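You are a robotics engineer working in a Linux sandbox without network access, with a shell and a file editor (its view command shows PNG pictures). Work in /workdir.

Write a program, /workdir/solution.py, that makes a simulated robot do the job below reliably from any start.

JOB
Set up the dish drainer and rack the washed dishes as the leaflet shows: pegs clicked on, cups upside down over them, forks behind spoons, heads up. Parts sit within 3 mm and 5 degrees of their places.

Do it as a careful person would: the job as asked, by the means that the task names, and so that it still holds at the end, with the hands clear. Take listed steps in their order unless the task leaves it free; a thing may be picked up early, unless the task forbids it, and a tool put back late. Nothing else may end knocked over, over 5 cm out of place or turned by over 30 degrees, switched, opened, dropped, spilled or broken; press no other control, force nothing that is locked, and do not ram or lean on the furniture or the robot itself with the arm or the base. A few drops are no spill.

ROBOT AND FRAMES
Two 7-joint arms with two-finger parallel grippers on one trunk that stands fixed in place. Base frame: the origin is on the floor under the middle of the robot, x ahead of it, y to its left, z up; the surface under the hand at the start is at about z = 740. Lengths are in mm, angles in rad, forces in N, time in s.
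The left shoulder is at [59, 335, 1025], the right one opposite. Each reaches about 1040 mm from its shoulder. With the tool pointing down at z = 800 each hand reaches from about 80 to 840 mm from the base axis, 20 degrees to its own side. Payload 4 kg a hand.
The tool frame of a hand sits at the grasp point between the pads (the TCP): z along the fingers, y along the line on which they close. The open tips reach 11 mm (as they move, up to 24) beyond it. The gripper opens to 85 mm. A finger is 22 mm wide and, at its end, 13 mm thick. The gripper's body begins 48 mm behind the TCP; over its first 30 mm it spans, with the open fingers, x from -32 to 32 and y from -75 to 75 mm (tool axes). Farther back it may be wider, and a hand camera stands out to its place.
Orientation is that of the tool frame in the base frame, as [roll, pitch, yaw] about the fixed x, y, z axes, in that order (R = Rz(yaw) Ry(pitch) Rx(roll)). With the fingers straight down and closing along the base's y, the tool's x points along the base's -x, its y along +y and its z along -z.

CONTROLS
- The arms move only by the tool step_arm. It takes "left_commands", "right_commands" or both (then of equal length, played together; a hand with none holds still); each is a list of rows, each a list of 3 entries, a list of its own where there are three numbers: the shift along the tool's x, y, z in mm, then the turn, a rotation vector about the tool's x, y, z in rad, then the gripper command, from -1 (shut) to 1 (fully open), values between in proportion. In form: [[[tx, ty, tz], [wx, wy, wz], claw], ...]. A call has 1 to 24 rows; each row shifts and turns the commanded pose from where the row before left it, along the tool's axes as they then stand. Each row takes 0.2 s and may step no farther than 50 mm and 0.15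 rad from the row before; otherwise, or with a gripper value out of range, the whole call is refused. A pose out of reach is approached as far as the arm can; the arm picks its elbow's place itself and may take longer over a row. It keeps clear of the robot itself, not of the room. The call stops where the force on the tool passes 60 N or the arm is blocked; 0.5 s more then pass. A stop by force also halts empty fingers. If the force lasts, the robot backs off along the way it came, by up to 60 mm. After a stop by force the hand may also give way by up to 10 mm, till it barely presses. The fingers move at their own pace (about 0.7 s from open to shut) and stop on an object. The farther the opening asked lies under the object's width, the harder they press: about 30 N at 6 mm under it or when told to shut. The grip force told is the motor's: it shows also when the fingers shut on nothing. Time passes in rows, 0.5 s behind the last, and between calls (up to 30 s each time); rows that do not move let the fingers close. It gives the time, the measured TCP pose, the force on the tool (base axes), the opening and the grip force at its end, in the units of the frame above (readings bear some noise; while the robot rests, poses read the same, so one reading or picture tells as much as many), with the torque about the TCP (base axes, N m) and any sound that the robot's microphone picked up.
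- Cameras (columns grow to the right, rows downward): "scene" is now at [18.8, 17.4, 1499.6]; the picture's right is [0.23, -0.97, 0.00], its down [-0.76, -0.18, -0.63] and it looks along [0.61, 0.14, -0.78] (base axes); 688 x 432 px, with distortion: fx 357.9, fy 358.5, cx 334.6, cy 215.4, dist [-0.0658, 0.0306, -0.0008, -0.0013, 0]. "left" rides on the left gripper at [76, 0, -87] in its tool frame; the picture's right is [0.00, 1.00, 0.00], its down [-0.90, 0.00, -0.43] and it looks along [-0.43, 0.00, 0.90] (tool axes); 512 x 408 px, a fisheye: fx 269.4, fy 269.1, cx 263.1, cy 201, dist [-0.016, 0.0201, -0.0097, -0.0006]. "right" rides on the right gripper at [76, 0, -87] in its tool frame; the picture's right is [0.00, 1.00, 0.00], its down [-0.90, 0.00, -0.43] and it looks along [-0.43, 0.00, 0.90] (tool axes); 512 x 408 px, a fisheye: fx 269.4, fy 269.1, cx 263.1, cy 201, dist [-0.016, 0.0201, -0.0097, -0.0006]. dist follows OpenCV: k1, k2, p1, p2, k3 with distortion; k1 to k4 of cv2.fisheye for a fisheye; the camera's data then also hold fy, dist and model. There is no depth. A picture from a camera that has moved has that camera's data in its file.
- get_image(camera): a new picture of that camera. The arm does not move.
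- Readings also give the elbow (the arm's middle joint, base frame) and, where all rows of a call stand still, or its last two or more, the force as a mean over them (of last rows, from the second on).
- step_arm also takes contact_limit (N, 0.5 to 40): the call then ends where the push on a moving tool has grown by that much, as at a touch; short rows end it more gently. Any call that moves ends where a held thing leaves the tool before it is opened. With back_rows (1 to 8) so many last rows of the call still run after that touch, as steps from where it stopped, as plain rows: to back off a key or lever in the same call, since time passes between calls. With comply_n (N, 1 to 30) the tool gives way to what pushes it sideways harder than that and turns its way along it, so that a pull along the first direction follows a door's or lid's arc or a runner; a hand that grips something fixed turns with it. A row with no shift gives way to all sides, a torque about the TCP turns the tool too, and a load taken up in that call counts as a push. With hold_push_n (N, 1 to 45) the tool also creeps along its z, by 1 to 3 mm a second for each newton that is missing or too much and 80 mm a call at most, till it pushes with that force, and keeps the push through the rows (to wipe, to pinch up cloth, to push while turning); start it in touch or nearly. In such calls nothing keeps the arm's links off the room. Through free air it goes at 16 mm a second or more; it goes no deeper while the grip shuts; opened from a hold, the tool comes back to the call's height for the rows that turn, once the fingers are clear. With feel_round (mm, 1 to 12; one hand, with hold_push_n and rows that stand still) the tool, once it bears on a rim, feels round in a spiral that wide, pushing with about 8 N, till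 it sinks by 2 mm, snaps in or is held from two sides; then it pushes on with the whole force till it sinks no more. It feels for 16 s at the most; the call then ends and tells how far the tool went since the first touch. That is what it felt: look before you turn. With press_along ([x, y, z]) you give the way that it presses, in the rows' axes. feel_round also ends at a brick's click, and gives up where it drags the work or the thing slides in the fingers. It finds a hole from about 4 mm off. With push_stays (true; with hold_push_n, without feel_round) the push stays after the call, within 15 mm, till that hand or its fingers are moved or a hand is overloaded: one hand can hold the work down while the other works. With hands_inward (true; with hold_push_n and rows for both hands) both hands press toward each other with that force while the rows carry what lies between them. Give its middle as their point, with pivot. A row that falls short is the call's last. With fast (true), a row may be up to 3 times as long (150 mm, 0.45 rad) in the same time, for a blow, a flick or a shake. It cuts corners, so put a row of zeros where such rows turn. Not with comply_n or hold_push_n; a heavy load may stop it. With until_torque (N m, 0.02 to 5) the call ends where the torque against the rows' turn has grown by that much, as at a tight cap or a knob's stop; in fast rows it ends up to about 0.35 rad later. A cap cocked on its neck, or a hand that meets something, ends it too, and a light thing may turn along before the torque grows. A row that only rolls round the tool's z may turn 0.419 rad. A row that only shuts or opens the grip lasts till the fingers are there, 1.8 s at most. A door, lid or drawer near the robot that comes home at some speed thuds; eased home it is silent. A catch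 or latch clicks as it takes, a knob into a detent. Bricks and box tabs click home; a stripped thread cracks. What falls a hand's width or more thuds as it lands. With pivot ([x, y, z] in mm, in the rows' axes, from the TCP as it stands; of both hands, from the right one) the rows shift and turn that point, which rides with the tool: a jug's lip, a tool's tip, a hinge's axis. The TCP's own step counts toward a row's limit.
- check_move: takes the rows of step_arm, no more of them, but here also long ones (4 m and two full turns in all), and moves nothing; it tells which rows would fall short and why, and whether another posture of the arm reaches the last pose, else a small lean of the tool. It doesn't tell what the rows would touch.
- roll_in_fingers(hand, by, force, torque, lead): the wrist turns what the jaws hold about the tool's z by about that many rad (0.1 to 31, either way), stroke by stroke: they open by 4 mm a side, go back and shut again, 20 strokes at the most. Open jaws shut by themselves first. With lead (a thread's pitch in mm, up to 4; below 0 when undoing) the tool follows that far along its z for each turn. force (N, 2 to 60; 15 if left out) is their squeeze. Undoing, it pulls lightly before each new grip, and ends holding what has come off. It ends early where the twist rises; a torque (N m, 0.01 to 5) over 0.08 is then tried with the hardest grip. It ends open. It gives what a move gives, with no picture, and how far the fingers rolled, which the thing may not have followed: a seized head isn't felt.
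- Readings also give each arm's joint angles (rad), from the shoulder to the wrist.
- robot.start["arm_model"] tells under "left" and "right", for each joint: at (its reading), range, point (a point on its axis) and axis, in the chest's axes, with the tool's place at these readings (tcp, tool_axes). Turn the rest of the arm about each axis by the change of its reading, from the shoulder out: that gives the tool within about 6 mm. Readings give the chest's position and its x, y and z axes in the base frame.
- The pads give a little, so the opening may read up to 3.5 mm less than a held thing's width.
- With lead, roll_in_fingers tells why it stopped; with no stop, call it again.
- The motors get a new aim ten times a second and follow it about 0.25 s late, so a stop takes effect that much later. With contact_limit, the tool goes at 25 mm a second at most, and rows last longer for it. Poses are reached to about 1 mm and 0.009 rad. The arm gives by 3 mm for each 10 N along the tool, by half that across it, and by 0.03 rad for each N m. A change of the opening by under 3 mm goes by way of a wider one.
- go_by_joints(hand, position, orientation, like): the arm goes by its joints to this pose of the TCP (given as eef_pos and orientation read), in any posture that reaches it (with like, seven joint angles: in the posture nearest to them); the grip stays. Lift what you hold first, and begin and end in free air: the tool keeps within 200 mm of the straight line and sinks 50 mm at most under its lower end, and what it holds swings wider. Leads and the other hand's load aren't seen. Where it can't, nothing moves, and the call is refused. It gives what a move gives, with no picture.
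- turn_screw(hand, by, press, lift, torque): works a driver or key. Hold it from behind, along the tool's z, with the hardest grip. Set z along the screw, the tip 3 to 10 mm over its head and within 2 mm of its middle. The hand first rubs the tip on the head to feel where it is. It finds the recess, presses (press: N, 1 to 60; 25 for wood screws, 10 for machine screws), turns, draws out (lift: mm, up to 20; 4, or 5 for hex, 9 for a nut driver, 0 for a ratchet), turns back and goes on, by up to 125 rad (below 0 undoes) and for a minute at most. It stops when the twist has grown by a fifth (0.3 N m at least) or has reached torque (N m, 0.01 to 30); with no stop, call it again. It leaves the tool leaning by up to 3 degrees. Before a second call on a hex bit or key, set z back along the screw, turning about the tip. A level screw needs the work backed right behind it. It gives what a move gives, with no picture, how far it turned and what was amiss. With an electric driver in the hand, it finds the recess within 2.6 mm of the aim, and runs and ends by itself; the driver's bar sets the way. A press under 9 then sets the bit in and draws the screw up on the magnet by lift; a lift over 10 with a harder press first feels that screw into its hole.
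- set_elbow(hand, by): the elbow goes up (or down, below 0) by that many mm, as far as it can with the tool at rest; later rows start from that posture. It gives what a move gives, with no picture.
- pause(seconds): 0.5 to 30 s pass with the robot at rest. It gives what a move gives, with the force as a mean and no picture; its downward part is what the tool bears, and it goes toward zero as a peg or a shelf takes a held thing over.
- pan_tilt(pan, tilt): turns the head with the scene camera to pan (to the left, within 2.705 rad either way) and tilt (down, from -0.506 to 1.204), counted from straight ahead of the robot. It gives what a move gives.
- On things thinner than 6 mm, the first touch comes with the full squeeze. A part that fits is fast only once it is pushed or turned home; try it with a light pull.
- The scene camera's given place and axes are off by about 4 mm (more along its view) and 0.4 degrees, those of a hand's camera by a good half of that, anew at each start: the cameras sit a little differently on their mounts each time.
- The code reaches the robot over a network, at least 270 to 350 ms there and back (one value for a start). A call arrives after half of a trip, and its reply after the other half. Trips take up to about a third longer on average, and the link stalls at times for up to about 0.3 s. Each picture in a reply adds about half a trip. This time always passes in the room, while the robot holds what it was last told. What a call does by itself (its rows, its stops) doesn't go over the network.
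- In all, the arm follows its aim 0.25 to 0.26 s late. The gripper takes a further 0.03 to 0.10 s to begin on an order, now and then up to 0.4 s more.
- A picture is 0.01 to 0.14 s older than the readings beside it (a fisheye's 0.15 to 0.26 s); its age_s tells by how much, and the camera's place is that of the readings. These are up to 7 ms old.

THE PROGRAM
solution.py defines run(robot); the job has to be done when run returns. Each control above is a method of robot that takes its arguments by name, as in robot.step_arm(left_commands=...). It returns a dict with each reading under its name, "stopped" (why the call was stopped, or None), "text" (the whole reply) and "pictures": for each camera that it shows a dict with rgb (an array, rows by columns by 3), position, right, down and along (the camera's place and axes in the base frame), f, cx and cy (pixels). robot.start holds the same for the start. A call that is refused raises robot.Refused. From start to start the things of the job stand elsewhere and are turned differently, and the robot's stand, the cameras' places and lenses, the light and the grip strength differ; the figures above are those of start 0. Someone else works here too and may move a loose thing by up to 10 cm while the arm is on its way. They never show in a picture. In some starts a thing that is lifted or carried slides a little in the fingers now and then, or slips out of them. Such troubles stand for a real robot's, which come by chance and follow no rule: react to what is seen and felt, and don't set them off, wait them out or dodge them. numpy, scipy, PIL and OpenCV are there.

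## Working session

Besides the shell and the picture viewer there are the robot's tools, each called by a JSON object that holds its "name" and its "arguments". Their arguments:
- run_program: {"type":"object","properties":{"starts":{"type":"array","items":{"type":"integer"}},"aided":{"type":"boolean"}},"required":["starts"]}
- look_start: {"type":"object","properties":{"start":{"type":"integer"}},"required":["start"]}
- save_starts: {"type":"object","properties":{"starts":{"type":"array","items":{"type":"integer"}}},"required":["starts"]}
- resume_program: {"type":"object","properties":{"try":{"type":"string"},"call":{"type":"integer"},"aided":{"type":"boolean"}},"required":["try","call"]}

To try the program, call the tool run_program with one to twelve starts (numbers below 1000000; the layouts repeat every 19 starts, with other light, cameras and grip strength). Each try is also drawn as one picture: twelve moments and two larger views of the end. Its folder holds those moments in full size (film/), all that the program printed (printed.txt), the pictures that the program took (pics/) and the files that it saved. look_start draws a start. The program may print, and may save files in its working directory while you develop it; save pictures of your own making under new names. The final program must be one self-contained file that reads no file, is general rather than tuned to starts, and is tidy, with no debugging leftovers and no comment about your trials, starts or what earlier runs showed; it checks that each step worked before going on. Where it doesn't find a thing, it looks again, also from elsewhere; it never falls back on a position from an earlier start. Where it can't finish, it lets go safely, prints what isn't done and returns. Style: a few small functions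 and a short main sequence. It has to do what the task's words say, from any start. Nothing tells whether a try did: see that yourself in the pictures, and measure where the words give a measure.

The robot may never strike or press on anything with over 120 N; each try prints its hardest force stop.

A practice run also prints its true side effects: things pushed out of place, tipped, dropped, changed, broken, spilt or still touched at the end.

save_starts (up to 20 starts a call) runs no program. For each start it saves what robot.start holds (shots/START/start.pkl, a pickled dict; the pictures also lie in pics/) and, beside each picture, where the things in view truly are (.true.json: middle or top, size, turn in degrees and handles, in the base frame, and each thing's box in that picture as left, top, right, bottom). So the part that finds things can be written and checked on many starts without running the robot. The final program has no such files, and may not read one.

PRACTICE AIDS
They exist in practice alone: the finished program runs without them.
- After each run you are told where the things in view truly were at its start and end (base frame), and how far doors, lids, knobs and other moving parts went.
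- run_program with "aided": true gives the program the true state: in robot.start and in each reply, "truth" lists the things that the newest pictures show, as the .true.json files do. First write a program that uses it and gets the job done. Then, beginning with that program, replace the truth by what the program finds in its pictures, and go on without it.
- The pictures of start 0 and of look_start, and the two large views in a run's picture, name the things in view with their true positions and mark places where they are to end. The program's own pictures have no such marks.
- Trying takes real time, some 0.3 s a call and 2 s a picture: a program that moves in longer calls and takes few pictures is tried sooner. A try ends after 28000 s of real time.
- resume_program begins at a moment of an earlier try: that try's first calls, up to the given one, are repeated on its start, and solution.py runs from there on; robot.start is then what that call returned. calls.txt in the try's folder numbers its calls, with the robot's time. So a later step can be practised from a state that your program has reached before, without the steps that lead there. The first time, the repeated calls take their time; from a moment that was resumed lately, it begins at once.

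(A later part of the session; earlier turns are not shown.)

```bash
cd /workdir; cat src/e_*.py src/f_*.py
```

```text
# ---------------------------------------------------------------- planning

BACK_OFF = 45.0
OVERHEAD = 90.0


def clearance(bodies, things, limit=40.0):
    """The least distance of the bodies, each a (shape, pose), from the table and the things."""
    points = np.concatenate([moved(pose, shape.skin) for shape, pose in bodies])
    least = min(limit, points[:, 2].min() - TABLE)
    for thing in things:
        near = ((points - thing.middle) ** 2).sum(1) < (thing.kind.shape.radius + max(least, 0)) ** 2
        if near.any():
            least = min(least, thing.kind.shape.distance(moved(inv(thing.pose), points[near]), max(least, 0.1)))
    return least


def bodies_at(arm, pose):
    return [(arm.shape, pose)] + ([(arm.load.kind.shape, pose @ arm.held)] if arm.load else [])


def height_of(bodies):
    return min(moved(pose, shape.corners)[:, 2].min() for shape, pose in bodies) - TABLE


def raised(arm, pose, height, give=None):
    """The pose higher up, and nearer to the shoulder (by give at most) where the arm's reach asks for that."""
    wrist = moved(pose, (0, 0, -HAND)) + (0, 0, height) - arm.shoulder
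    spread = norm(wrist[:2])
    inward = np.clip(spread - np.sqrt(max(690 ** 2 - wrist[2] ** 2, 0)), 0, give or 0.7 * max(height - 40, 0))
    return shift(*-wrist[:2] / spread * inward, height) @ pose


def is_clear(arm, start, end, things):
    """Whether the straight way is free, or at least not tighter than its start."""
    distance, angle = gap(start, end)
    length, done = distance + 4 * angle, 0.0
    room = clearance(bodies_at(arm, start), things)
    least = min(room, 8) - 2
    while done < length and room > least:
        done = min(done + max(room, 5), length)
        room = clearance(bodies_at(arm, between(start, end, done / length)), things)
    return room > least


def route(arm, target, joints, things):
    """Free poses over the hand and over the target, between which the arm can swing by its joints."""
    @functools.cache
    def escape(end, height, inward):
        pose, near = (target, joints) if end else (arm.pose, arm.joints)
        towards = (arm.shoulder - pose[:3, 3])[:2]
        top = shift(*towards / norm(towards) * inward) @ raised(arm, pose, height)
        top_joints, strain = arm.posture([top], near, 3)
        if (strain < np.inf and height_of(bodies_at(arm, top)) > OVERHEAD - 1
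                and clearance(bodies_at(arm, top), things) > 25 and is_clear(arm, pose, top, things)):
            return top, top_joints if end or height or inward else arm.joints

    def free(first, last):
        for share in np.linspace(0, 1, int(np.abs(last - first).max() / 0.1) + 3)[1:-1]:
            bodies, margin = bodies_at(arm, arm.tool_pose(first + share * (last - first))), 25 * np.sin(np.pi * share)
            if height_of(bodies) < OVERHEAD - 10 or clearance(bodies, things, 50) < 20 + margin:
                return False
        return True

    offsets = list(itertools.product((0, 30, 60, 100, 150, 220), (0, 70, 160)))
    for first, last in sorted(itertools.product(offsets, repeat=2), key=lambda pair: sum(pair[0] + pair[1])):
        rise, fall = escape(0, *first), escape(1, *last)
        if rise and fall and free(rise[1], fall[1]):
            return rise[0], *fall
    raise Trouble(f'no free way for the {arm.side} arm')


def travel(arm, target, things, near=None):
    """Takes the hand, with what it holds, over the things to the target, in a posture near the given one."""
    things = [thing for thing in things if thing is not arm.load]
    joints, strain = arm.posture([target]) if near is None else arm.posture([target], near, 3)
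    if strain == np.inf:
        raise Trouble(f"out of the {arm.side} arm's reach")
    distance, angle = gap(arm.pose, target)
    if distance < 100 and angle < 25 and np.abs(joints - arm.joints).max() < 0.7:
        if is_clear(arm, arm.pose, target, things) or is_clear(arm, target, arm.pose, things):
            return arm.go(target)
    rise, fall, fall_joints = route(arm, target, joints, things)
    if gap(arm.pose, rise)[0] > 1:
        arm.go(rise, within=6)
    arm.swing(fall, fall_joints)
    if gap(fall, target)[0] > 1:
        arm.go(target)


@dataclass(eq=False)
class Grasp:
    """The tool's pose on a thing, the thing's width there, and the openings before and after holding it."""
    pose: np.ndarray
    width: float
    opening: float
    release: float
    cost: float = 0.0


def pinch(frame, inset, width, opening, release, cost=0.0):
    """A grasp with the finger tips inset mm beyond the origin of the frame."""
    return Grasp(frame @ shift(z=inset - finger_tip(width)), width, opening, release, cost)


@functools.lru_cache(maxsize=None)
def grasps_of(kind):
    if kind is RACK:
        return [pinch(hand_pose((-32, 0, 58), 0, lean), 14, 69, 82, 78, abs(lean - 20) / 60) for lean in (10, 20, 30, 40)]
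    if kind is HOLDER:
        outside = [pinch(hand_pose((0, -lean / 3, 62), 90, lean), 14, 58, 80, 68, abs(lean) / 40)
                   for lean in (-30, -15, 0, 15, 30, 45, 55)]
        dividers = [pinch(hand_pose((-13.75, 0, 78), 0, lean) @ shift(x=11 - 10.5 * np.cos(np.radians(lean))),
                          10.5 * np.sin(np.radians(lean)), 38, 54, 50, 3) for lean in (35, 45)]
        return outside + dividers
    if kind is PEG:
        return [pinch(hand_pose((0, 0, 36), 0, lean), 13, 14.5, 32, 26, abs(lean) / 20) for lean in (0, 15, 30)]
    if kind is PLATE:
        return [pinch(hand_pose((-58, 0, 19), 0, 50) @ turn(z=side), 5, 4, 15, 12) for side in (90, -90)]
    if kind is CUP:
        base = [pinch(turn(x=180) @ hand_pose((0, 0, -16), 0, lean), 13, 51, 74, 63, abs(lean - 20) / 30)
                for lean in (0, 15, 30, 45)]
        return base + [pinch(hand_pose((0, 0, 58), 0, lean), 12, 57, 78, 74, lean / 30) for lean in (0, 20)]
    return [pinch(hand_pose((depth, 0, 90), 0, lean), 0, 11.4, 28, 18, abs(lean - 70) / 10 + 2 - depth)
            for lean in (65, 70, 75) for depth in (1.5, -1.5)]


def symmetries(kind):
    return [turn(z=angle) for angle in range(0, 360, 15 if kind in (PLATE, CUP, PEG) else 180)]


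@dataclass
class Hold:
    """A way to have the hand at a thing: its pose, the joints there and the cost."""
    pose: np.ndarray = None
    joints: np.ndarray = None
    cost: float = np.inf


def best_hold(arm, kind, pose, grip, opening, things, lift=70.0, least=0.5):
    """The easiest way to have the hand at grip on a thing at the pose, in reach and clear, also backed off or raised."""
    options = []
    if kind in CUTLERY:
        things = [thing for thing in things if not (thing.placed and thing.kind in CUTLERY)]
    for tool in [pose @ symmetry @ grip for symmetry in symmetries(kind)]:
        wrist = moved(tool, (0, 0, -HAND))
        if norm(wrist - arm.shoulder) < UPPER_ARM + FOREARM and wrist[2] > TABLE + 90:
            path = [tool, tool @ shift(z=-BACK_OFF), raised(arm, tool, lift)]
            options.append((Hold(tool, *arm.posture(path, weight=0.02)), path))
    best = Hold()
    for hold, path in sorted(options, key=lambda option: option[0].cost):
        if hold.cost >= best.cost:
            break
        room = 20.0
        for tool in [path[0]] + [between(path[0], end, share) for end in path[1:] for share in (0.3, 0.6, 1)]:
            room = min(room, clearance([(hand_shape(opening), tool)], things, room))
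            if room < least:
                break
        else:
            hold.cost += 16 / (room + 2) - 16 / 22
            best = min(best, hold, key=lambda option: option.cost)
    return best


@dataclass
class Plan:
    """An arm takes a thing with a grasp. It sets it down at a stop, or hands it over there, or goes to the goal."""
    cost: float = np.inf
    thing: Thing = None
    arm: Arm = None
    grasp: Grasp = None
    stop: np.ndarray = None
    taker: tuple = None


def hand_as_thing(opening, pose):
    return Thing(Kind('hand', 0, '', hand_shape(round(opening)), []), pose)


def costs_at(ways, kind, pose, things, taking):
    """The cost of each way, an (arm, grasp), to take or to leave a thing at the pose; hopeless ways are left out."""
    costs = {(arm, grasp): best_hold(arm, kind, pose, grasp.pose, grasp.opening if taking else grasp.release, things).cost
             + grasp.cost / 2 for arm, grasp in ways}
    return dict(sorted(((way, cost) for way, cost in costs.items() if cost < np.inf), key=lambda item: item[1]))


def direct_plan(thing, picks, puts):
    return min([Plan(picks[way] + puts[way], thing, *way) for way in picks if way in puts] + [Plan()],
               key=lambda plan: plan.cost)


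def handover_plan(thing, picks, puts, things):
    best = Plan()
    for (giver, first), (taker, second) in itertools.product(list(picks)[:5], list(puts)[:8]):
        cost = picks[giver, first] + puts[taker, second] + 6
        if giver is taker or cost >= best.cost or first.pose[:3, 2] @ second.pose[:3, 2] > -0.5:
            continue
        stop = shift(400, 0, TABLE + 300) @ turn(x=90 * taker.outward * np.sign(second.pose[2, 2]))
        give = best_hold(giver, thing.kind, stop, first.pose, first.release, things, 0)
        if give.cost < np.inf:
            others = things + [hand_as_thing(first.release, give.pose)]
            cost += (give.cost + best_hold(taker, thing.kind, stop, second.pose, second.opening, others, 0).cost) / 3
            best = min(best, Plan(cost, thing, giver, first, stop, (taker, second)), key=lambda plan: plan.cost)
    return best


def free_stands(kind, things, spots, near):
    """For the free ones of the spots, nearest first, the poses in which a thing of the kind can rest there."""
    for spot in sorted(spots, key=lambda spot: norm(spot - near)):
        if all(other.kind.shape.distance(moved(inv(other.pose), [spot + (0, 0, 10)]), 200) > kind.shape.radius + 15
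               for other in things):
            yield [shift(*spot) @ turn(z=yaw) @ stance for stance, headings in
                   (kind.mishaps if kind in CUTLERY else kind.stances) for yaw in range(*headings, 30)]


def stopover_plan(thing, picks, puts, things, spots):
    """Sets the thing down on a free spot, from where it can be taken to the goal."""
    best, kind = Plan(), thing.kind
    for stops in itertools.islice(free_stands(kind, things, spots, (thing.middle + (1040, 0, 1480)) / 3), 12):
        for stop in stops:
            leave = costs_at(list(picks)[:4], kind, stop, things, False)
            take = costs_at(list(puts)[:4], kind, stop, things, True) if leave else {}
            if take:
                first, second = direct_plan(thing, picks, leave), direct_plan(thing, take, puts)
                plan = Plan(first.cost + second.cost + 3, thing, first.arm, first.grasp, stop)
                best = min(best, plan, key=lambda option: option.cost)
        if best.cost < np.inf:
            break
    return best


def plan_for(arms, candidates, goal, things, spots):
    """The easiest way to get one of the candidates to the goal."""
    kind = candidates[0].kind
    ways = list(itertools.product(arms, grasps_of(kind)))
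    puts = costs_at(ways, kind, goal, [thing for thing in things if thing not in candidates], False)
    starts = [(thing, costs_at(ways, kind, thing.pose, others, True), others)
              for thing in candidates for others in [[other for other in things if other is not thing]]]
    plans = [direct_plan(thing, picks, puts) for thing, picks, _ in starts]
    if min(plan.cost for plan in plans) > 9:
        plans += [handover_plan(thing, picks, puts, others) for thing, picks, others in starts]
    if min(plan.cost for plan in plans) > 14:
        plans += [stopover_plan(thing, picks, puts, others, spots) for thing, picks, others in starts]
    best = min(plans, key=lambda plan: plan.cost)
    if best.cost == np.inf:
        raise Trouble(f'no way to get a {kind.name} to its place')
    return best


# ---------------------------------------------------------------- keeping track of the things

GROUPS = [[PLATE], [CUP], [HOLDER], CUTLERY, [PEG], [RACK]]
HEAD_VIEWS = [(0.1, 0.82), (0.45, 0.85), (-0.35, 0.85), (0.1, 0.6), (0.1, 1.1)]


class Scene:
    """The robot and what it knows of the things on the table."""

    def __init__(self, robot):
        self.robot = robot
        self.arms = [Arm(robot, side) for side in ('left', 'right')]
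        self.things, self.spots = [], []
        self.head_error = np.eye(4)

    def the(self, kind):
        return next((thing for thing in self.things if thing.kind is kind), None)

    def others(self, *these):
        return [thing for thing in self.things if thing not in these]

    def loose(self):
        return [thing for thing in self.things if not thing.placed and thing not in [arm.load for arm in self.arms]]

    def carry_along(self, host, pose):
        """Moves the host to the pose, together with what stands on it."""
        riders = {DRAINER: (DRAINER, RACK, HOLDER, PEG, PLATE, FORK, SPOON, CUP), RACK: (RACK, PLATE), HOLDER: (HOLDER, FORK, SPOON)}
        motion = pose @ inv(host.pose)
        for thing in self.things:
            if thing.placed and thing.kind in riders[host.kind]:
                thing.pose = motion @ thing.pose

    def head_picture(self, pan, tilt):
        self.robot.pan_tilt(pan=pan, tilt=tilt)
        data = self.robot.get_image(camera='scene')['pictures']['scene']
        return Picture(data, Picture(data).pose @ self.head_error)


def park(scene, *arms):
    for arm in arms:
        pose = hand_pose((200, 560 * arm.outward, TABLE + 340), 45 * arm.outward, 0)
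        if gap(arm.pose, pose)[0] > 30:
            travel(arm, pose, scene.things)


def view_of(arm, point, azimuth, lean, distance):
    """A tool pose from which the hand's camera looks at the point; the azimuth counts from the shoulder's view."""
    x, y, _ = point - arm.shoulder
    pose = hand_pose(point, np.degrees(np.arctan2(y, x)) + azimuth, lean)
    return raised(arm, shift(*point - moved(pose @ arm.camera, (0, 0, distance))) @ pose, 0, 150)


def find_drainer(scene):
    for pan, tilt in HEAD_VIEWS:
        picture = scene.head_picture(pan, tilt)
        find_things(picture, [[DRAINER]], scene.things)
        if scene.things:
            drainer = scene.the(DRAINER)
            scene.things.append(Thing(LEAFLET, find_leaflet(picture, drainer).pose, placed=True))
            drainer.placed = True
            return picture
    raise Trouble('the drainer is nowhere to be seen')


def calibrate(scene, head_picture):
    """Finds how the cameras sit and where the drainer stands, from pictures of its studs."""
    drainer, sightings = scene.the(DRAINER), []
    for number, arm in enumerate(scene.arms):
        for azimuth, lean, distance in ((70, 50, 250), (35, 25, 330), (0, 0, 240), (-70, 55, 250)):
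            view = view_of(arm, moved(drainer.pose, (STUDS[0][0], 0, STUD_TOP)), azimuth * arm.outward, lean, distance)
            with contextlib.suppress(Trouble):
                travel(arm, view, scene.things)
                picture = arm.look()
                sightings += [(number, picture, *spot) for spot in stud_spots(picture, drainer)]
        park(scene, arm)

    def misses(x):
        stand, errors = drainer.pose @ twist([x[0], x[1], 0, 0, 0, x[2]]), x[3:].reshape(2, 9)
        pixels = [picture.project(moved(stand, top), shift(*errors[number, 6:]) @ picture.pose @ twist(errors[number, :6]))
                  - pixel for number, picture, top, pixel in sightings]
        return np.r_[np.ravel(pixels), (0.25 * errors / np.repeat([4, 0.4, 1.5], 3)).ravel()]

    result = least_squares(misses, np.zeros(21), loss='soft_l1', f_scale=0.4)
    if len(sightings) < 16 or np.median(np.abs(result.fun)) > 0.6:
        raise Trouble('the studs do not show clearly')
    drainer.pose = drainer.pose @ twist([*result.x[:2], 0, 0, 0, result.x[2]])
    for arm, error in zip(scene.arms, result.x[3:].reshape(2, 9)):
        arm.camera, arm.bias, arm.pose = arm.camera @ twist(error[:6]), error[6:], shift(*error[6:]) @ arm.pose
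    seen = fit_standing(head_picture, DRAINER, drainer.pose, [], 25, 2).pose
    slack = np.array([4, 4, 10, 0.4, 0.4, 0.4])
    start = refine(head_picture, DRAINER, seen, head_picture.pose, slack, []).pose
    scene.head_error = inv(head_picture.pose) @ drainer.pose @ inv(start) @ head_picture.pose


def review(scene, picture, things):
    """Fits the things anew where the picture shows them well, and forgets those that are gone."""
    for thing in things:
        group = next(group for group in GROUPS if thing.kind in group)
        others, grain = scene.others(thing), picture.pixel_size(thing.middle)
        in_view = picture.outline(thing.kind.shape, thing.pose, others)[2]
        if in_view < 0.3:
            continue
        fits = [(fit_standing(picture, kind, thing.pose, others, 14, 8), kind) for kind in group]
        fit, kind = max(fits, key=lambda item: item[0].match)
        if in_view < 0.55:
            if fit.match > 0.7 and kind is thing.kind and 3 * grain < thing.grain:
                thing.pose, thing.grain = fit.pose, 3 * grain
        elif fit.match < 0.5:
            scene.things.remove(thing)
        elif grain < 1.5 * thing.grain or gap(thing.pose, fit.pose)[0] > 4 * grain:
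            thing.kind, thing.pose, thing.grain = kind, fit.pose, grain


def look_closely(scene):
    """Shows the things that are only roughly known to a hand's camera."""
    for thing in sorted(scene.loose(), key=lambda thing: -thing.middle[1]):
        if thing in scene.things and thing.grain > 2:
            arm = scene.arms[int(thing.middle[1] < 0)]
            with contextlib.suppress(Trouble):
                park(scene, *[other for other in scene.arms if other is not arm])
                travel(arm, view_of(arm, thing.middle, 0, 20, 300), scene.things)
                picture = arm.look()
                review(scene, picture, [other for other in scene.loose() if picture.pixel_size(other.middle) < 2])


def follow_drainer(scene, picture):
    drainer = scene.the(DRAINER)
    fit = track(picture, DRAINER, drainer.pose, shift(*drainer.middle), PLANAR * np.repeat([105, 30], 3),
                scene.others(drainer))
    if fit.match > 0.5 and fit.in_view > 0.3 and gap(fit.pose, drainer.pose)[0] > 6:
        scene.carry_along(drainer, fit.pose)


def survey(scene):
    """Looks from one place after another till all things are found."""
    def pictures():
        for pan, tilt in HEAD_VIEWS:
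            park(scene, *scene.arms)
            picture = scene.head_picture(pan, tilt)
            follow_drainer(scene, picture)
            yield picture
        for arm, (x, y) in itertools.product(scene.arms, ((-100, 100), (100, 150), (100, 400), (-150, 400))):
            with contextlib.suppress(Trouble):
                park(scene, *[other for other in scene.arms if other is not arm])
                point = moved(scene.the(DRAINER).pose, (x, y * arm.outward, 0))
                travel(arm, view_of(arm, point, 0, 35, 400), scene.things)
                yield arm.look()

    for picture in pictures():
        review(scene, picture, scene.loose())
        for mishaps in (False, False, True):
            find_things(picture, GROUPS, scene.things, mishaps)
        look_closely(scene)
        if not any(missing(group, scene.things) for group in GROUPS):
            return


def table_spots(things):
    """Places among the things, which are surely on the table, away from the rest that the cutlery lies on."""
    hull = ConvexHull([thing.middle[:2] for thing in things]).equations
    return [spot for spot in WORK_AREA if (spot[:2] % 40 < 20).all() and (hull @ (*spot[:2], 1)).max() < -40
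            and all(norm(spot - thing.middle) > 140 for thing in things if thing.kind in CUTLERY)]
```

```bash
cd /workdir; cat src/g_*.py; cat dev/tail.py dev/build.py
```

```text
# ---------------------------------------------------------------- handling

@dataclass
class Step:
    """Things of a kind go to places on their host. way_in leads there by offsets (to the left, up, lean to
    the right), play is how far above or below its place a thing may meet its seat, and sway is how it may
    shift and lean there once it is let go."""
    kind: Kind
    host: Kind
    places: list
    way_in: list
    play: float
    sway: tuple


PAST_HEADS = [(-4, 95, 7), (-4, 78, 7), (-1, 40, 7), (0, 18, 0)]
STEPS = [
    Step(RACK, DRAINER, [RACK_PLACE], [(0, 25, 0), (0, 8, 0)], 2.5, (5, 5, 0, 0, 0, 3)),
    Step(HOLDER, DRAINER, [HOLDER_PLACE], [(0, 35, 0), (0, 19, 0)], 4, (5, 5, 0, 0, 0, 3)),
    Step(PEG, DRAINER, [shift(x, y, FLOOR) for x, y in STUDS], [(0, 30, 0), (0, 13, 0)], 3, (2, 2, 0, 0, 0, 0)),
    Step(PLATE, RACK, [shift(0, y + 12, 72) @ turn(x=90) for y in (48, 16, -16, -48)],
         [(4, 110, 0), (4, 72, 0), (4, 46, 0), (0, 34, 0)], 14, (3, 5, 0, 6, 0, 0)),
    Step(FORK, HOLDER, [shift(x, y, 3) for x, y in CELLS[:3]], PAST_HEADS, 10, (0, 0, 0, 10, 9, 0)),
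    Step(SPOON, HOLDER, [shift(x, y, 3) for x, y in CELLS[3:]], PAST_HEADS, 10, (0, 0, 0, 10, 9, 0)),
    Step(CUP, DRAINER, [shift(x, y, FLOOR + 72) @ turn(x=180) for x, y in STUDS[::-1]], [(0, 75, 0), (0, 12, 0)],
         6, (12, 12, 0, 0, 0, 0)),
]


def nearest_like(kind, pose, goal):
    """Of the poses in which the thing looks the same, the one nearest to the goal."""
    if len(symmetries(kind)) > 2:
        return pose @ turn(z=heading(inv(pose) @ goal))
    return min((pose @ symmetry for symmetry in symmetries(kind)), key=lambda option: gap(option, goal)[1])


def hold_for(scene, arm, thing, pose, grip, opening, extra=(), lift=70.0):
    hold = best_hold(arm, thing.kind, pose, grip, opening, scene.others(thing) + list(extra), lift)
    if hold.cost == np.inf:
        raise Trouble(f'no room for the {arm.side} hand at the {thing.kind.name}')
    return hold


def inspect(scene, arm, thing):
    """Looks at the thing and its neighbours; they must still be there, and be what they seemed."""
    kind, count, picture = thing.kind, len(scene.things), arm.look()
    near = [other for other in scene.loose() if norm(other.middle - thing.middle) < 170]
    review(scene, picture, sorted(near, key=lambda other: norm(other.middle - thing.middle)))
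    if len(scene.things) < count:
        find_things(picture, GROUPS, scene.things)
    if len(scene.things) < count or thing not in scene.things or thing.kind is not kind:
        raise Trouble(f'things have changed round the {kind.name}')


def close_on(arm, thing, grasp):
    """Shuts the fingers, which bring the thing to their middle and square to themselves."""
    slide = untwist(inv(arm.pose) @ nearest_like(thing.kind, thing.pose, arm.pose @ inv(grasp.pose)) @ grasp.pose)
    arm.jaws(0)
    if not max(grasp.width - 5, 1) < arm.opening < grasp.width + 4:
        raise Trouble(f'the fingers missed the {thing.kind.name}')
    arm.load, arm.held = thing, twist(slide * (1, 0, 1, 0, 1, 0)) @ inv(grasp.pose)


def take(scene, arm, thing, grasp):
    hold = hold_for(scene, arm, thing, thing.pose, grasp.pose, grasp.opening)
    arm.open_for(grasp)
    ready = hold.pose @ shift(z=-BACK_OFF)
    travel(arm, raised(arm, ready, max(OVERHEAD - height_of([(arm.shape, ready)]), 0)), scene.things, hold.joints)
    inspect(scene, arm, thing)
    hold = hold_for(scene, arm, thing, thing.pose, grasp.pose, grasp.opening)
    travel(arm, hold.pose @ shift(z=-BACK_OFF), scene.things, hold.joints)
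    inspect(scene, arm, thing)
    target = nearest_like(thing.kind, thing.pose, hold.pose @ inv(grasp.pose)) @ grasp.pose
    arm.go(target @ shift(z=-25), within=1)
    arm.go(target, within=1, touch=8)
    close_on(arm, thing, grasp)
    arm.go(shift(z=40) @ arm.pose)
    check_load(scene, arm, arm.look())


def check_load(scene, arm, picture):
    """Finds how the thing sits in the fingers now."""
    thing = arm.load
    spans = np.array([9, 1, 9, 18, 0, 0] if thing.kind is PLATE else [9, 0.5, 9, 0.5, 12, 0.5])
    fit = track(picture, thing.kind, thing.pose, arm.pose, spans, scene.others(thing))
    if arm.opening < 1 or fit.match < 0.3:
        raise Trouble(f'the {thing.kind.name} does not sit in the fingers as it should')
    thing.pose, arm.held = fit.pose, inv(arm.pose) @ fit.pose


def check_host(scene, host, picture):
    """Finds where the host stands now; what stands on it has moved along."""
    fit = track(picture, host.kind, host.pose, shift(*host.middle), PLANAR * np.repeat([12, 3], 3), scene.others(host))
    if fit.in_view > 0.15 and fit.match < 0.4:
        raise Trouble(f'the {host.kind.name} is not where it was')
    scene.carry_along(host, fit.pose)


def seat(arm, target, step):
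    """Lowers the thing till it stands, and tells whether it is home; a peg is pressed till it clicks."""
    arm.clicked = False
    arm.glide(shift(z=-step.play) @ target, touch=4)
    if step.kind is PEG and arm.pose[2, 3] < target[2, 3] + 12:
        arm.wait(3, hold_push_n=20, feel_round=4, press_along=(-arm.pose[2, :3]).tolist())
    return arm.pose[2, 3] < target[2, 3] + step.play and (arm.clicked or step.kind is not PEG)


def let_go(arm):
    arm.load = None
    arm.jaws(arm.grasp.release)
    arm.go(arm.pose @ shift(z=-BACK_OFF), stride=15)


def put(scene, arm, step, place):
    """Brings what the arm holds to the place on the step's host and lets it go."""
    thing, host = arm.load, scene.the(step.host)

    def way_in():
        hold = hold_for(scene, arm, thing, host.pose @ place, inv(arm.held), arm.grasp.release)
        frame = host.pose @ shift(*place[:3, 3])
        return [nudged(hold.pose, frame, (0, aside, up, lean, 0, 0)) for aside, up, lean in step.way_in + [(0, 0, 0)]], hold

    for _ in range(6):
        path, hold = way_in()
        travel(arm, path[0], scene.things, hold.joints)
        picture, before = arm.look(), thing.pose
        check_load(scene, arm, picture)
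        check_host(scene, host, picture)
        if gap(before, thing.pose)[0] > 8 or gap(before, thing.pose)[1] > 4:
            continue
        path, hold = way_in()
        travel(arm, path[0], scene.things, hold.joints)
        if not any(arm.glide(pose, touch=6) for pose in path[1:-1]) and seat(arm, path[-1], step):
            return let_go(arm)
        arm.go(shift(z=path[0][2, 3] - arm.pose[2, 3]) @ arm.pose, stride=15)
    raise Trouble(f'the {thing.kind.name} does not go into its place')


def set_down(scene, arm, stop):
    """Stands what the arm holds on the table."""
    thing = arm.load
    for height in (60, 25):
        hold = hold_for(scene, arm, thing, stop, inv(arm.held), arm.grasp.release)
        travel(arm, shift(z=height) @ hold.pose, scene.things, hold.joints)
        with contextlib.suppress(Trouble):
            check_load(scene, arm, arm.look())
    arm.glide(shift(z=-20) @ hold.pose, touch=4)
    let_go(arm)
    thing.pose, thing.grain = stop, np.inf


def hand_over(scene, giver, taker, grasp, stop):
    thing = giver.load
    give = hold_for(scene, giver, thing, stop, inv(giver.held), giver.grasp.release, lift=0)
    travel(giver, give.pose, scene.things, give.joints)
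    check_load(scene, giver, giver.look())
    hand = hand_as_thing(giver.grasp.release, giver.pose)
    hold = hold_for(scene, taker, thing, thing.pose, grasp.pose, grasp.opening, [hand], lift=0)
    taker.open_for(grasp)
    travel(taker, hold.pose @ shift(z=-90), scene.things + [hand], hold.joints)
    taker.look()
    taker.go(hold.pose @ shift(z=-35), within=1)
    taker.go(hold.pose, within=1, touch=8)
    close_on(taker, thing, grasp)
    let_go(giver)
    giver.go(giver.pose @ shift(z=-50))
    park(scene, giver)


def check_place(scene, arm, thing, step, place):
    """Looks at the thing that was let go, if need be from elsewhere; tells how far it stands from its place."""
    host = scene.the(step.host)
    for azimuth in (None, 0, 50, -50):
        with contextlib.suppress(Trouble):
            if azimuth is not None:
                travel(arm, view_of(arm, thing.middle, azimuth, 40, 270), scene.things)
            picture = arm.look()
            check_host(scene, host, picture)
            goal, frame = host.pose @ place, host.pose @ shift(*place[:3, 3])
            fit = track(picture, thing.kind, goal, frame, np.array(step.sway), scene.others(thing))
            if fit.match > 0.45 and fit.in_view > 0.2:
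                thing.pose = fit.pose
                return gap(fit.pose, goal)[0]
    scene.things.remove(thing)
    raise Trouble(f'the {thing.kind.name} is not in its place')


def deliver(scene, step, place, tolerance):
    """Moves one thing of the step's kind to the place, or to a stop on its way there; tells whether it is there."""
    goal = scene.the(step.host).pose @ place
    candidates = [thing for thing in scene.loose() if thing.kind is step.kind]
    if not candidates:
        raise Trouble(f'there is no {step.kind.name} to be seen')
    in_the_way = [thing for thing in candidates if overlap(thing, Thing(step.kind, goal))]
    plan = plan_for(scene.arms, in_the_way or candidates, goal, scene.things, scene.spots)
    thing, arm = plan.thing, plan.arm
    park(scene, *[other for other in scene.arms if other is not arm])
    take(scene, arm, thing, plan.grasp)
    if plan.taker:
        hand_over(scene, arm, *plan.taker, plan.stop)
        arm = plan.taker[0]
    elif plan.stop is not None:
        set_down(scene, arm, plan.stop)
        return False
    put(scene, arm, step, place)
    thing.placed = check_place(scene, arm, thing, step, place) < tolerance or step.kind is not CUP
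    return thing.placed


def resting_place(scene, arm):
    thing, others = arm.load, scene.others(arm.load)
    for stops in free_stands(thing.kind, others, scene.spots, thing.middle):
        for stop in stops:
            if best_hold(arm, thing.kind, stop, inv(arm.held), arm.grasp.release, others).cost < 6:
                return stop
    raise Trouble(f'there is no room to set the {thing.kind.name} down')


def clear_hands(scene):
    """Sets down what the hands still hold and takes them out of the way."""
    for arm in sorted(scene.arms, key=lambda arm: arm.load is not None):
        arm.wait(3)
        if arm.load and arm.opening < 1.5:
            scene.things.remove(arm.load)
            arm.load = None
        if arm.load:
            set_down(scene, arm, resting_place(scene, arm))
        elif arm.grasp and clearance(bodies_at(arm, arm.pose), scene.things) < 25:
            arm.jaws(arm.grasp.opening)
            arm.glide(arm.pose @ shift(z=-BACK_OFF), touch=10)
        park(scene, arm)


def fill(scene, step, place):
    """Gets a thing to the place; after trouble it clears the hands, looks round and begins anew."""
    troubled = False
    for attempt in range(8):
        try:
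            if troubled:
                clear_hands(scene)
                survey(scene)
            troubled = False
            if deliver(scene, step, place, 2.5 + attempt / 2):
                return
        except Trouble as trouble:
            print(f'Trying again: {trouble}.')
            troubled = True
    raise Trouble(f'a {step.kind.name} could not be put in its place')


def prepare(scene):
    park(scene, *scene.arms)
    for attempts_left in (2, 1, 0):
        try:
            scene.things.clear()
            calibrate(scene, find_drainer(scene))
            break
        except Trouble:
            if not attempts_left:
                raise
    survey(scene)
    scene.spots = table_spots(scene.things)


def run(robot):
    scene = Scene(robot)
    to_do = [(step, place) for step in STEPS for place in step.places]
    try:
        prepare(scene)
        while to_do:
            fill(scene, *to_do[0])
            del to_do[0]
        print('The drainer is set up and the dishes are racked.')
    except Trouble as trouble:
        print(f'Stopped: {trouble}. Not in place: {", ".join(step.kind.name for step, _ in to_do)}.')
    with contextlib.suppress(Trouble):
        clear_hands(scene)


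# ================= development tail
import pickle as _pk, time as _time, base64 as _b64, traceback as _tb
np.set_printoptions(suppress=True, precision=1, linewidth=200)
_KINDS = {k.name: k for k in (DRAINER, LEAFLET, PLATE, CUP, HOLDER, FORK, SPOON, PEG, RACK)}
_S = {'calls': 0, 'time': 0.0, 'scene': None, 'pic': 0}
_LOG = []
def _log(*a): _LOG.append(' '.join(map(str, [f"[{_S['calls']} {_S['time']:.0f}s]", *a])).replace('np.float64', '').replace('array', '') + '\n')
class _Proxy:
    def __init__(s, r): s.r = r; s.start = r.start; s.Refused = r.Refused
    def __getattr__(s, name):
        def call(**k):
            rep = getattr(s.r, name)(**k); _S['calls'] += 1; _S['time'] = rep.get('time_s', _S['time'])
            extra = {a: (np.round(b, 2) if a == 'press_along' else b) for a, b in k.items() if 'commands' not in a} if name == 'step_arm' else {}
            extra_text = [l for l in rep['text'].split('\n') if any(w in l.lower() for w in ('sound', 'click', 'thud', 'felt', 'feel', 'sank', 'slid', 'heard'))]
            if (rep.get('stopped') and 'as much as was asked' not in rep['stopped']) or [l for l in extra_text if 'stopped' not in l] or 'hold_push_n' in extra: _log('   ~', name, extra, (rep.get('stopped') or '').split(';')[0][-60:], [l for l in extra_text if 'stopped' not in l], *[(np.array(rep[a.side + '_eef_pos']) - _S['tg'], np.array(rep[a.side + '_wrist_force'])) for a in _S['scene'].arms if a.side + '_commands' in k and 'tg' in _S])
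            if 'hold_push_n' in extra and _VERBOSE: print(rep['text'])
            return rep
        return call
def _state(sc):
    return dict(things=[(t.kind.name, t.pose, t.placed, t.grain) for t in sc.things], spots=sc.spots, head=sc.head_error,
                arms=[(a.camera, a.bias, a.claw, sc.things.index(a.load) if a.load in sc.things else None, a.held) for a in sc.arms], grasps=[a.grasp and (a.grasp.pose, a.grasp.width, a.grasp.opening, a.grasp.release) for a in sc.arms], calls=_S['calls'])
def _restore(sc, st):
    sc.things = [Thing(_KINDS[n], *r) for n, *r in st['things']]; sc.spots = st['spots']; sc.head_error = st['head']; _S['calls'] = st['calls'] + 1
    for a, (a.camera, a.bias, a.claw, i, a.held) in zip(sc.arms, st['arms']):
        a.load = None if i is None else sc.things[i]; a.read(sc.robot.start)
    for a, g in zip(sc.arms, st.get('grasps', ())): a.grasp = g and Grasp(*g)
def _keep(pic, side, arm=None):
    _S['pic'] += 1
    import sys
    d = dict(pic.data); d['rgb'] = cv2.imencode('.png', d['rgb'])[1]
    _pk.dump(dict(data=d, pose=pic.pose, side=side, tool=arm and arm.pose, opening=arm and arm.opening, state=_state(_S['scene']),
                  where=[sys._getframe(i).f_code.co_name for i in (2, 3, 4)]), open(f"p{_S['calls']:04d}.pkl", 'wb'))
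    return pic
_glide = Arm.glide
def _glide2(s, target, stride=30.0, touch=None):
    r = _glide(s, target, stride, touch)
    if r and touch != 4: _log('   STOP', s.side, 'at', s.pose[:3, 3], 'rel', untwist(inv(target) @ s.pose), 'F', s.force, 'open', round(s.opening, 1))
    return r
Arm.glide = _glide2
_look = Arm.look
Arm.look = lambda s: _keep(_look(s), s.side, s)
_head = Scene.head_picture
Scene.head_picture = lambda s, *a: _keep(_head(s, *a), 'scene')
def _wrap(name, before=None, after=None):
    f = globals()[name]
    def g(*a, **k):
        b = before and before(*a, **k); t = _time.time()
        r = f(*a, **k)
        after and after(r, b, _time.time() - t, *a, **k)
        return r
    globals()[name] = g
def _desc(t): return f"{t.kind.name}@{t.middle.round()}"
_ls = least_squares
def least_squares(*a, **k):
    r = _S['ls'] = _ls(*a, **k); return r
_wrap('calibrate', None, lambda r, b, t, sc, p: _log('calib', len(_S['ls'].fun), round(np.sqrt(np.mean(_S['ls'].fun[:-18] ** 2)), 2), _S['ls'].x[:3], [round(norm(a.bias), 1) for a in sc.arms], untwist(sc.head_error), 'tray', sc.things[0].pose[:2, 3], round(heading(sc.things[0].pose), 2)))
_wrap('survey', None, lambda r, b, t, sc: _log('survey', len(sc.things), f'{t:.0f}s'))
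_wrap('plan_for', None, lambda r, b, t, *a: _log('PLAN', _desc(r.thing), r.arm.side, 'grasp', grasps_of(r.thing.kind).index(r.grasp), f'cost {r.cost:.1f}', 'stop' * (r.stop is not None), r.taker and grasps_of(r.thing.kind).index(r.taker[1]), f'{t:.0f}s'))
_wrap('review', lambda sc, p, th: [(t, t.kind, t.pose) for t in th], lambda r, b, t, sc, p, th: _log('  review', *[f"{k.name[:5]}:" + ('GONE' if x not in sc.things else '-' if x.pose is q else f'{gap(q, x.pose)[0]:.1f}' + '!' * (x.kind is not k)) for x, k, q in b]))
_wrap('close_on', None, lambda r, b, t, arm, th, g: _log('  closed', round(arm.opening, 1), 'of', g.width, 'slide', untwist(arm.held @ g.pose), 'F', arm.force))
def _fit(r, b, f): return f'{untwist(inv(f) @ r.pose @ inv(b) @ f)} match {r.match:.2f} view {r.in_view:.2f}'
_wrap('check_load', lambda sc, arm, p: arm.load.pose, lambda r, b, t, sc, arm, p: _log('  load', _fit(_S['fit'], b, arm.pose), f'open {arm.opening:.1f}'))
_wrap('check_host', lambda sc, h, p: h.pose, lambda r, b, t, sc, h, p: _log('  host', _fit(_S['fit'], b, b)))
_wrap('track', None, lambda r, b, t, *a: _S.update(fit=r))
_wrap('check_place', lambda sc, a, th, st, pl: th.pose, lambda r, b, t, sc, a, th, st, pl: _log('  place', _fit(_S['fit'], sc.the(st.host).pose @ pl, sc.the(st.host).pose @ shift(*pl[:3, 3])), 'dr', moved(b, th.kind.shape.middle) - th.middle))
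_wrap('seat', lambda arm, tg, k: (_S.update(tg=tg[:3, 3]), arm.pose[:3, 3] - tg[:3, 3])[1], lambda r, b, t, arm, tg, k: _log('  seat', r, 'from', b, 'to', arm.pose[:3, 3] - tg[:3, 3], f'{gap(arm.pose, tg)[1]:.1f}deg F', arm.force))
def _checkpoint(sc): _pk.dump(_state(sc), open(f"ck{_S['calls']:04d}.pkl", 'wb')); _log('checkpoint', f"real {_time.time() - _T0:.0f}s")
_wrap('fill', lambda sc, *a: _checkpoint(sc))
_wrap('clear_hands', lambda sc: _log('CLEAR', [(a.load and a.load.kind.name, round(a.opening, 1), a.pose[:3, 3]) for a in sc.arms]))
_T0 = _time.time()
_print = print
def print(*a): _log('!!', *a, 'fit', _S.get('fit') and (round(_S['fit'].match, 2), round(_S['fit'].in_view, 2)))
def run(robot):
    proxy = _Proxy(robot)
    if _RESUME:
        proxy.start = dict(robot.pause(seconds=0.5))
        dummy = dict(position=np.array([0, 0, 1500.]), right=[0, -1, 0], down=[-1, 0, 0], along=[0, 0, -1], rgb=np.zeros((50, 50, 3), np.uint8), f=100, fy=100, cx=25, cy=25, dist=[0] * 5, model='p')
        proxy.start['pictures'] = dict(left=dummy, right=dummy)
    sc = _S['scene'] = Scene(proxy)
    try:
        if _RESUME: _restore(sc, _pk.loads(_b64.b64decode(_RESUME)))
        else: prepare(sc)
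        n = 0
        for step in STEPS:
            for place in step.places:
                if any(t.placed and t.kind is step.kind and norm(t.pose[:3, 3] - (sc.the(step.host).pose @ place)[:3, 3]) < 10 for t in sc.things): continue
                if n < _COUNT and step.kind.name not in _SKIP: fill(sc, step, place); n += 1
        _checkpoint(sc)
        clear_hands(sc)
        _log('FINISHED')
    except Exception:
        _log(_tb.format_exc()[-700:])
    open('log.txt', 'w').write(''.join(_LOG)); _print(''.join(l for l in _LOG if any(w in l for w in ('!!', 'STOP', 'FINI', 'Trace', 'thud')))[-900:])
import sys,glob,base64,argparse
a=argparse.ArgumentParser(); a.add_argument('--final',action='store_true'); a.add_argument('--ck'); a.add_argument('--n',type=int,default=99); a.add_argument('--skip',default=''); a.add_argument('-v',action='store_true'); a.add_argument('--tail',default='dev/tail.py')
a=a.parse_args()
s=''.join(open(f).read() for f in sorted(glob.glob('/workdir/src/[a-y]_*.py')))
if not a.final:
    s+=open(a.tail).read()+f"\n_RESUME={base64.b64encode(open(a.ck,'rb').read()) if a.ck else None!r}\n_COUNT={a.n}\n_SKIP={a.skip.split(',')!r}\n_VERBOSE={a.v}\n"
open('/workdir/solution.py','w').write(s); compile(s,'solution.py','exec')
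```

```bash
cd /workdir; python dev/build.py --n 2
```

```text
(no output)
```

{"name": "run_program", "arguments": {"starts": [1,8,3]}}

```text
start 1: the program ran to its end; ended at 370 s after 92 calls; force stops 0; side effects: none; picture: runs/020_start1/film.png
truly, at the start (base frame, mm): dish drainer middle [594.0, 82.0, 752.0], turned -89.0 degrees; plate rack middle [360.0, 201.0, 778.0], turned -87.0 degrees; small plate middle [408.0, 380.0, 752.0], turned -170.0 degrees; small plate middle [382.0, 575.0, 752.0], turned 15.0 degrees; small plate middle [576.0, 341.0, 752.0], turned -87.0 degrees; small plate middle [616.0, 519.0, 752.0], turned 82.0 degrees; juice cup middle [541.0, -147.0, 776.0], turned -150.0 degrees; juice cup middle [560.0, -245.0, 776.0], turned -106.0 degrees; juice cup middle [539.0, -358.0, 776.0], turned -91.0 degrees; juice cup middle [705.0, -335.0, 776.0], turned -58.0 degrees; cutlery holder middle [668.0, -186.0, 779.0], turned 87.0 degrees; fork middle [374.0, -168.0, 758.0], turned 102.0 degrees; fork middle [399.0, -291.0, 758.0], turned 102.0 degrees; fork middle [408.0, -332.0, 758.0], turned 102.0 degrees; spoon middle [382.0, -209.0, 758.0], turned 102.0 degrees; spoon middle [391.0, -250.0, 758.0], turned 102.0 degrees
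truly, at the end (base frame, mm): dish drainer middle [594.0, 82.0, 752.0], turned -89.0 degrees; plate rack middle [641.0, 156.0, 786.0], turned 92.0 degrees; small plate middle [408.0, 380.0, 752.0], turned -170.0 degrees; small plate middle [382.0, 575.0, 752.0], turned 15.0 degrees; small plate middle [576.0, 341.0, 752.0], turned -87.0 degrees; small plate middle [616.0, 519.0, 752.0], turned 82.0 degrees; juice cup middle [541.0, -147.0, 776.0], turned -150.0 degrees; juice cup middle [560.0, -245.0, 776.0], turned -106.0 degrees; juice cup middle [539.0, -358.0, 776.0], turned -91.0 degrees; juice cup middle [705.0, -335.0, 776.0], turned -58.0 degrees; cutlery holder middle [644.0, -3.0, 787.0], turned 91.0 degrees; fork middle [374.0, -168.0, 758.0], turned 102.0 degrees; fork middle [399.0, -291.0, 758.0], turned 102.0 degrees; fork middle [408.0, -332.0, 758.0], turned 102.0 degrees; spoon middle [382.0, -209.0, 758.0], turned 102.0 degrees; spoon middle [391.0, -250.0, 758.0], turned 102.0 degrees
[92 370s] FINISHED

start 8: the program ran to its end; ended at 351 s after 97 calls; force stops 0; side effects: none; picture: runs/020_start8/film.png
truly, at the start (base frame, mm): dish drainer middle [734.0, 60.0, 752.0], turned -90.0 degrees; plate rack middle [525.0, 179.0, 778.0], turned -69.0 degrees; small plate middle [545.0, 350.0, 752.0], turned -99.0 degrees; small plate middle [532.0, 521.0, 752.0], turned -85.0 degrees; small plate middle [751.0, 341.0, 752.0], turned -3.0 degrees; small plate middle [753.0, 565.0, 752.0], turned -27.0 degrees; juice cup middle [767.0, -194.0, 776.0], turned -84.0 degrees; juice cup middle [698.0, -276.0, 776.0], turned -82.0 degrees; juice cup middle [686.0, -381.0, 776.0], turned -77.0 degrees; juice cup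 middle [775.0, -325.0, 776.0], turned -90.0 degrees; cutlery holder middle [922.0, -281.0, 779.0], turned -99.0 degrees; fork middle [555.0, -193.0, 758.0], turned 87.0 degrees; fork middle [548.0, -319.0, 758.0], turned 87.0 degrees; fork middle [545.0, -361.0, 758.0], turned 87.0 degrees; spoon middle [552.0, -235.0, 758.0], turned 87.0 degrees; spoon middle [550.0, -277.0, 758.0], turned 87.0 degrees
truly, at the end (base frame, mm): dish drainer middle [734.0, 60.0, 752.0], turned -90.0 degrees; plate rack middle [782.0, 134.0, 786.0], turned -90.0 degrees; small plate middle [545.0, 350.0, 752.0], turned -99.0 degrees; small plate middle [532.0, 521.0, 752.0], turned -85.0 degrees; small plate middle [751.0, 341.0, 752.0], turned -3.0 degrees; small plate middle [753.0, 565.0, 752.0], turned -27.0 degrees; juice cup middle [767.0, -194.0, 776.0], turned -84.0 degrees; juice cup middle [698.0, -276.0, 776.0], turned -82.0 degrees; juice cup middle [686.0, -381.0, 776.0], turned -77.0 degrees; juice cup middle [775.0, -325.0, 776.0], turned -90.0 degrees; cutlery holder middle [783.0, -27.0, 787.0], turned -90.0 degrees; fork middle [555.0, -193.0, 758.0], turned 87.0 degrees; fork middle [548.0, -319.0, 758.0], turned 87.0 degrees; fork middle [545.0, -361.0, 758.0], turned 87.0 degrees; spoon middle [552.0, -235.0, 758.0], turned 87.0 degrees; spoon middle [550.0, -277.0, 758.0], turned 87.0 degrees
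[97 350s] FINISHED

start 3: the program ran to its end; ended at 554 s after 138 calls; force stops 0; side effects: dr holder is still touched; picture: runs/020_start3/film.png
truly, at the start (base frame, mm): dish drainer middle [592.0, 142.0, 752.0], turned -90.0 degrees; plate rack middle [420.0, 224.0, 778.0], turned -90.0 degrees; small plate middle [445.0, 392.0, 752.0], turned -88.0 degrees; small plate middle [458.0, 577.0, 752.0], turned -50.0 degrees; small plate middle [622.0, 395.0, 752.0], turned -90.0 degrees; small plate middle [736.0, 587.0, 752.0], turned -146.0 degrees; juice cup middle [614.0, -134.0, 776.0], turned -92.0 degrees; juice cup middle [584.0, -218.0, 776.0], turned -86.0 degrees; juice cup middle [583.0, -318.0, 776.0], turned -105.0 degrees; juice cup middle [676.0, -308.0, 776.0], turned -59.0 degrees; cutlery holder middle [789.0, -168.0, 779.0], turned 49.0 degrees; fork middle [465.0, -142.0, 758.0], turned 81.0 degrees; fork middle [444.0, -266.0, 758.0], turned 81.0 degrees; fork middle [437.0, -308.0, 758.0], turned 81.0 degrees; spoon middle [458.0, -184.0, 758.0], turned 81.0 degrees; spoon middle [451.0, -225.0, 758.0], turned 81.0 degrees
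truly, at the end (base frame, mm): dish drainer middle [592.0, 142.0, 752.0], turned -90.0 degrees; plate rack middle [639.0, 217.0, 786.0], turned 90.0 degrees; small plate middle [445.0, 392.0, 752.0], turned -88.0 degrees; small plate middle [458.0, 577.0, 752.0], turned -50.0 degrees; small plate middle [622.0, 395.0, 752.0], turned -90.0 degrees; small plate middle [736.0, 587.0, 752.0], turned -146.0 degrees; juice cup middle [614.0, -134.0, 776.0], turned -92.0 degrees; juice cup middle [584.0, -218.0, 776.0], turned -86.0 degrees; juice cup middle [583.0, -318.0, 776.0], turned -105.0 degrees; juice cup middle [676.0, -308.0, 776.0], turned -59.0 degrees; cutlery holder middle [640.0, 59.0, 822.0], turned 91.0 degrees; fork middle [465.0, -142.0, 758.0], turned 81.0 degrees; fork middle [444.0, -266.0, 758.0], turned 81.0 degrees; fork middle [437.0, -308.0, 758.0], turned 81.0 degrees; spoon middle [458.0, -184.0, 758.0], turned 81.0 degrees; spoon middle [451.0, -225.0, 758.0], turned 81.0 degrees
der down. fit ((0.54), (0.42))
[132 545s] !! Trying again: there is no room to set the cutlery holder down. fit ((0.54), (0.42))
[134 548s] !! Trying again: there is no room to set the cutlery holder down. fit ((0.54), (0.42))
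[136 551s] !! Trying again: there is no room to set the cutlery holder down. fit ((0.54), (0.42))
[138 554s] !! Trying again: there is no room to set the cutlery holder down. fit ((0.54), (0.42))
[138 554s] Traceback (most recent call last):
  File "solution.py", line 1576, in run
    if n < _COUNT and step.kind.name not in _SKIP: fill(sc, step, place); n += 1
                                                   ~~~~^^^^^^^^^^^^^^^^^
  File "solution.py", line 1537, in g
    r = f(*a, **k)
  File "solution.py", line 1458, in fill
    raise Trouble(f'a {step.kind.name} could not be put in its place')
<run_path>.Trouble: a cutlery holder could not be put in its place
```

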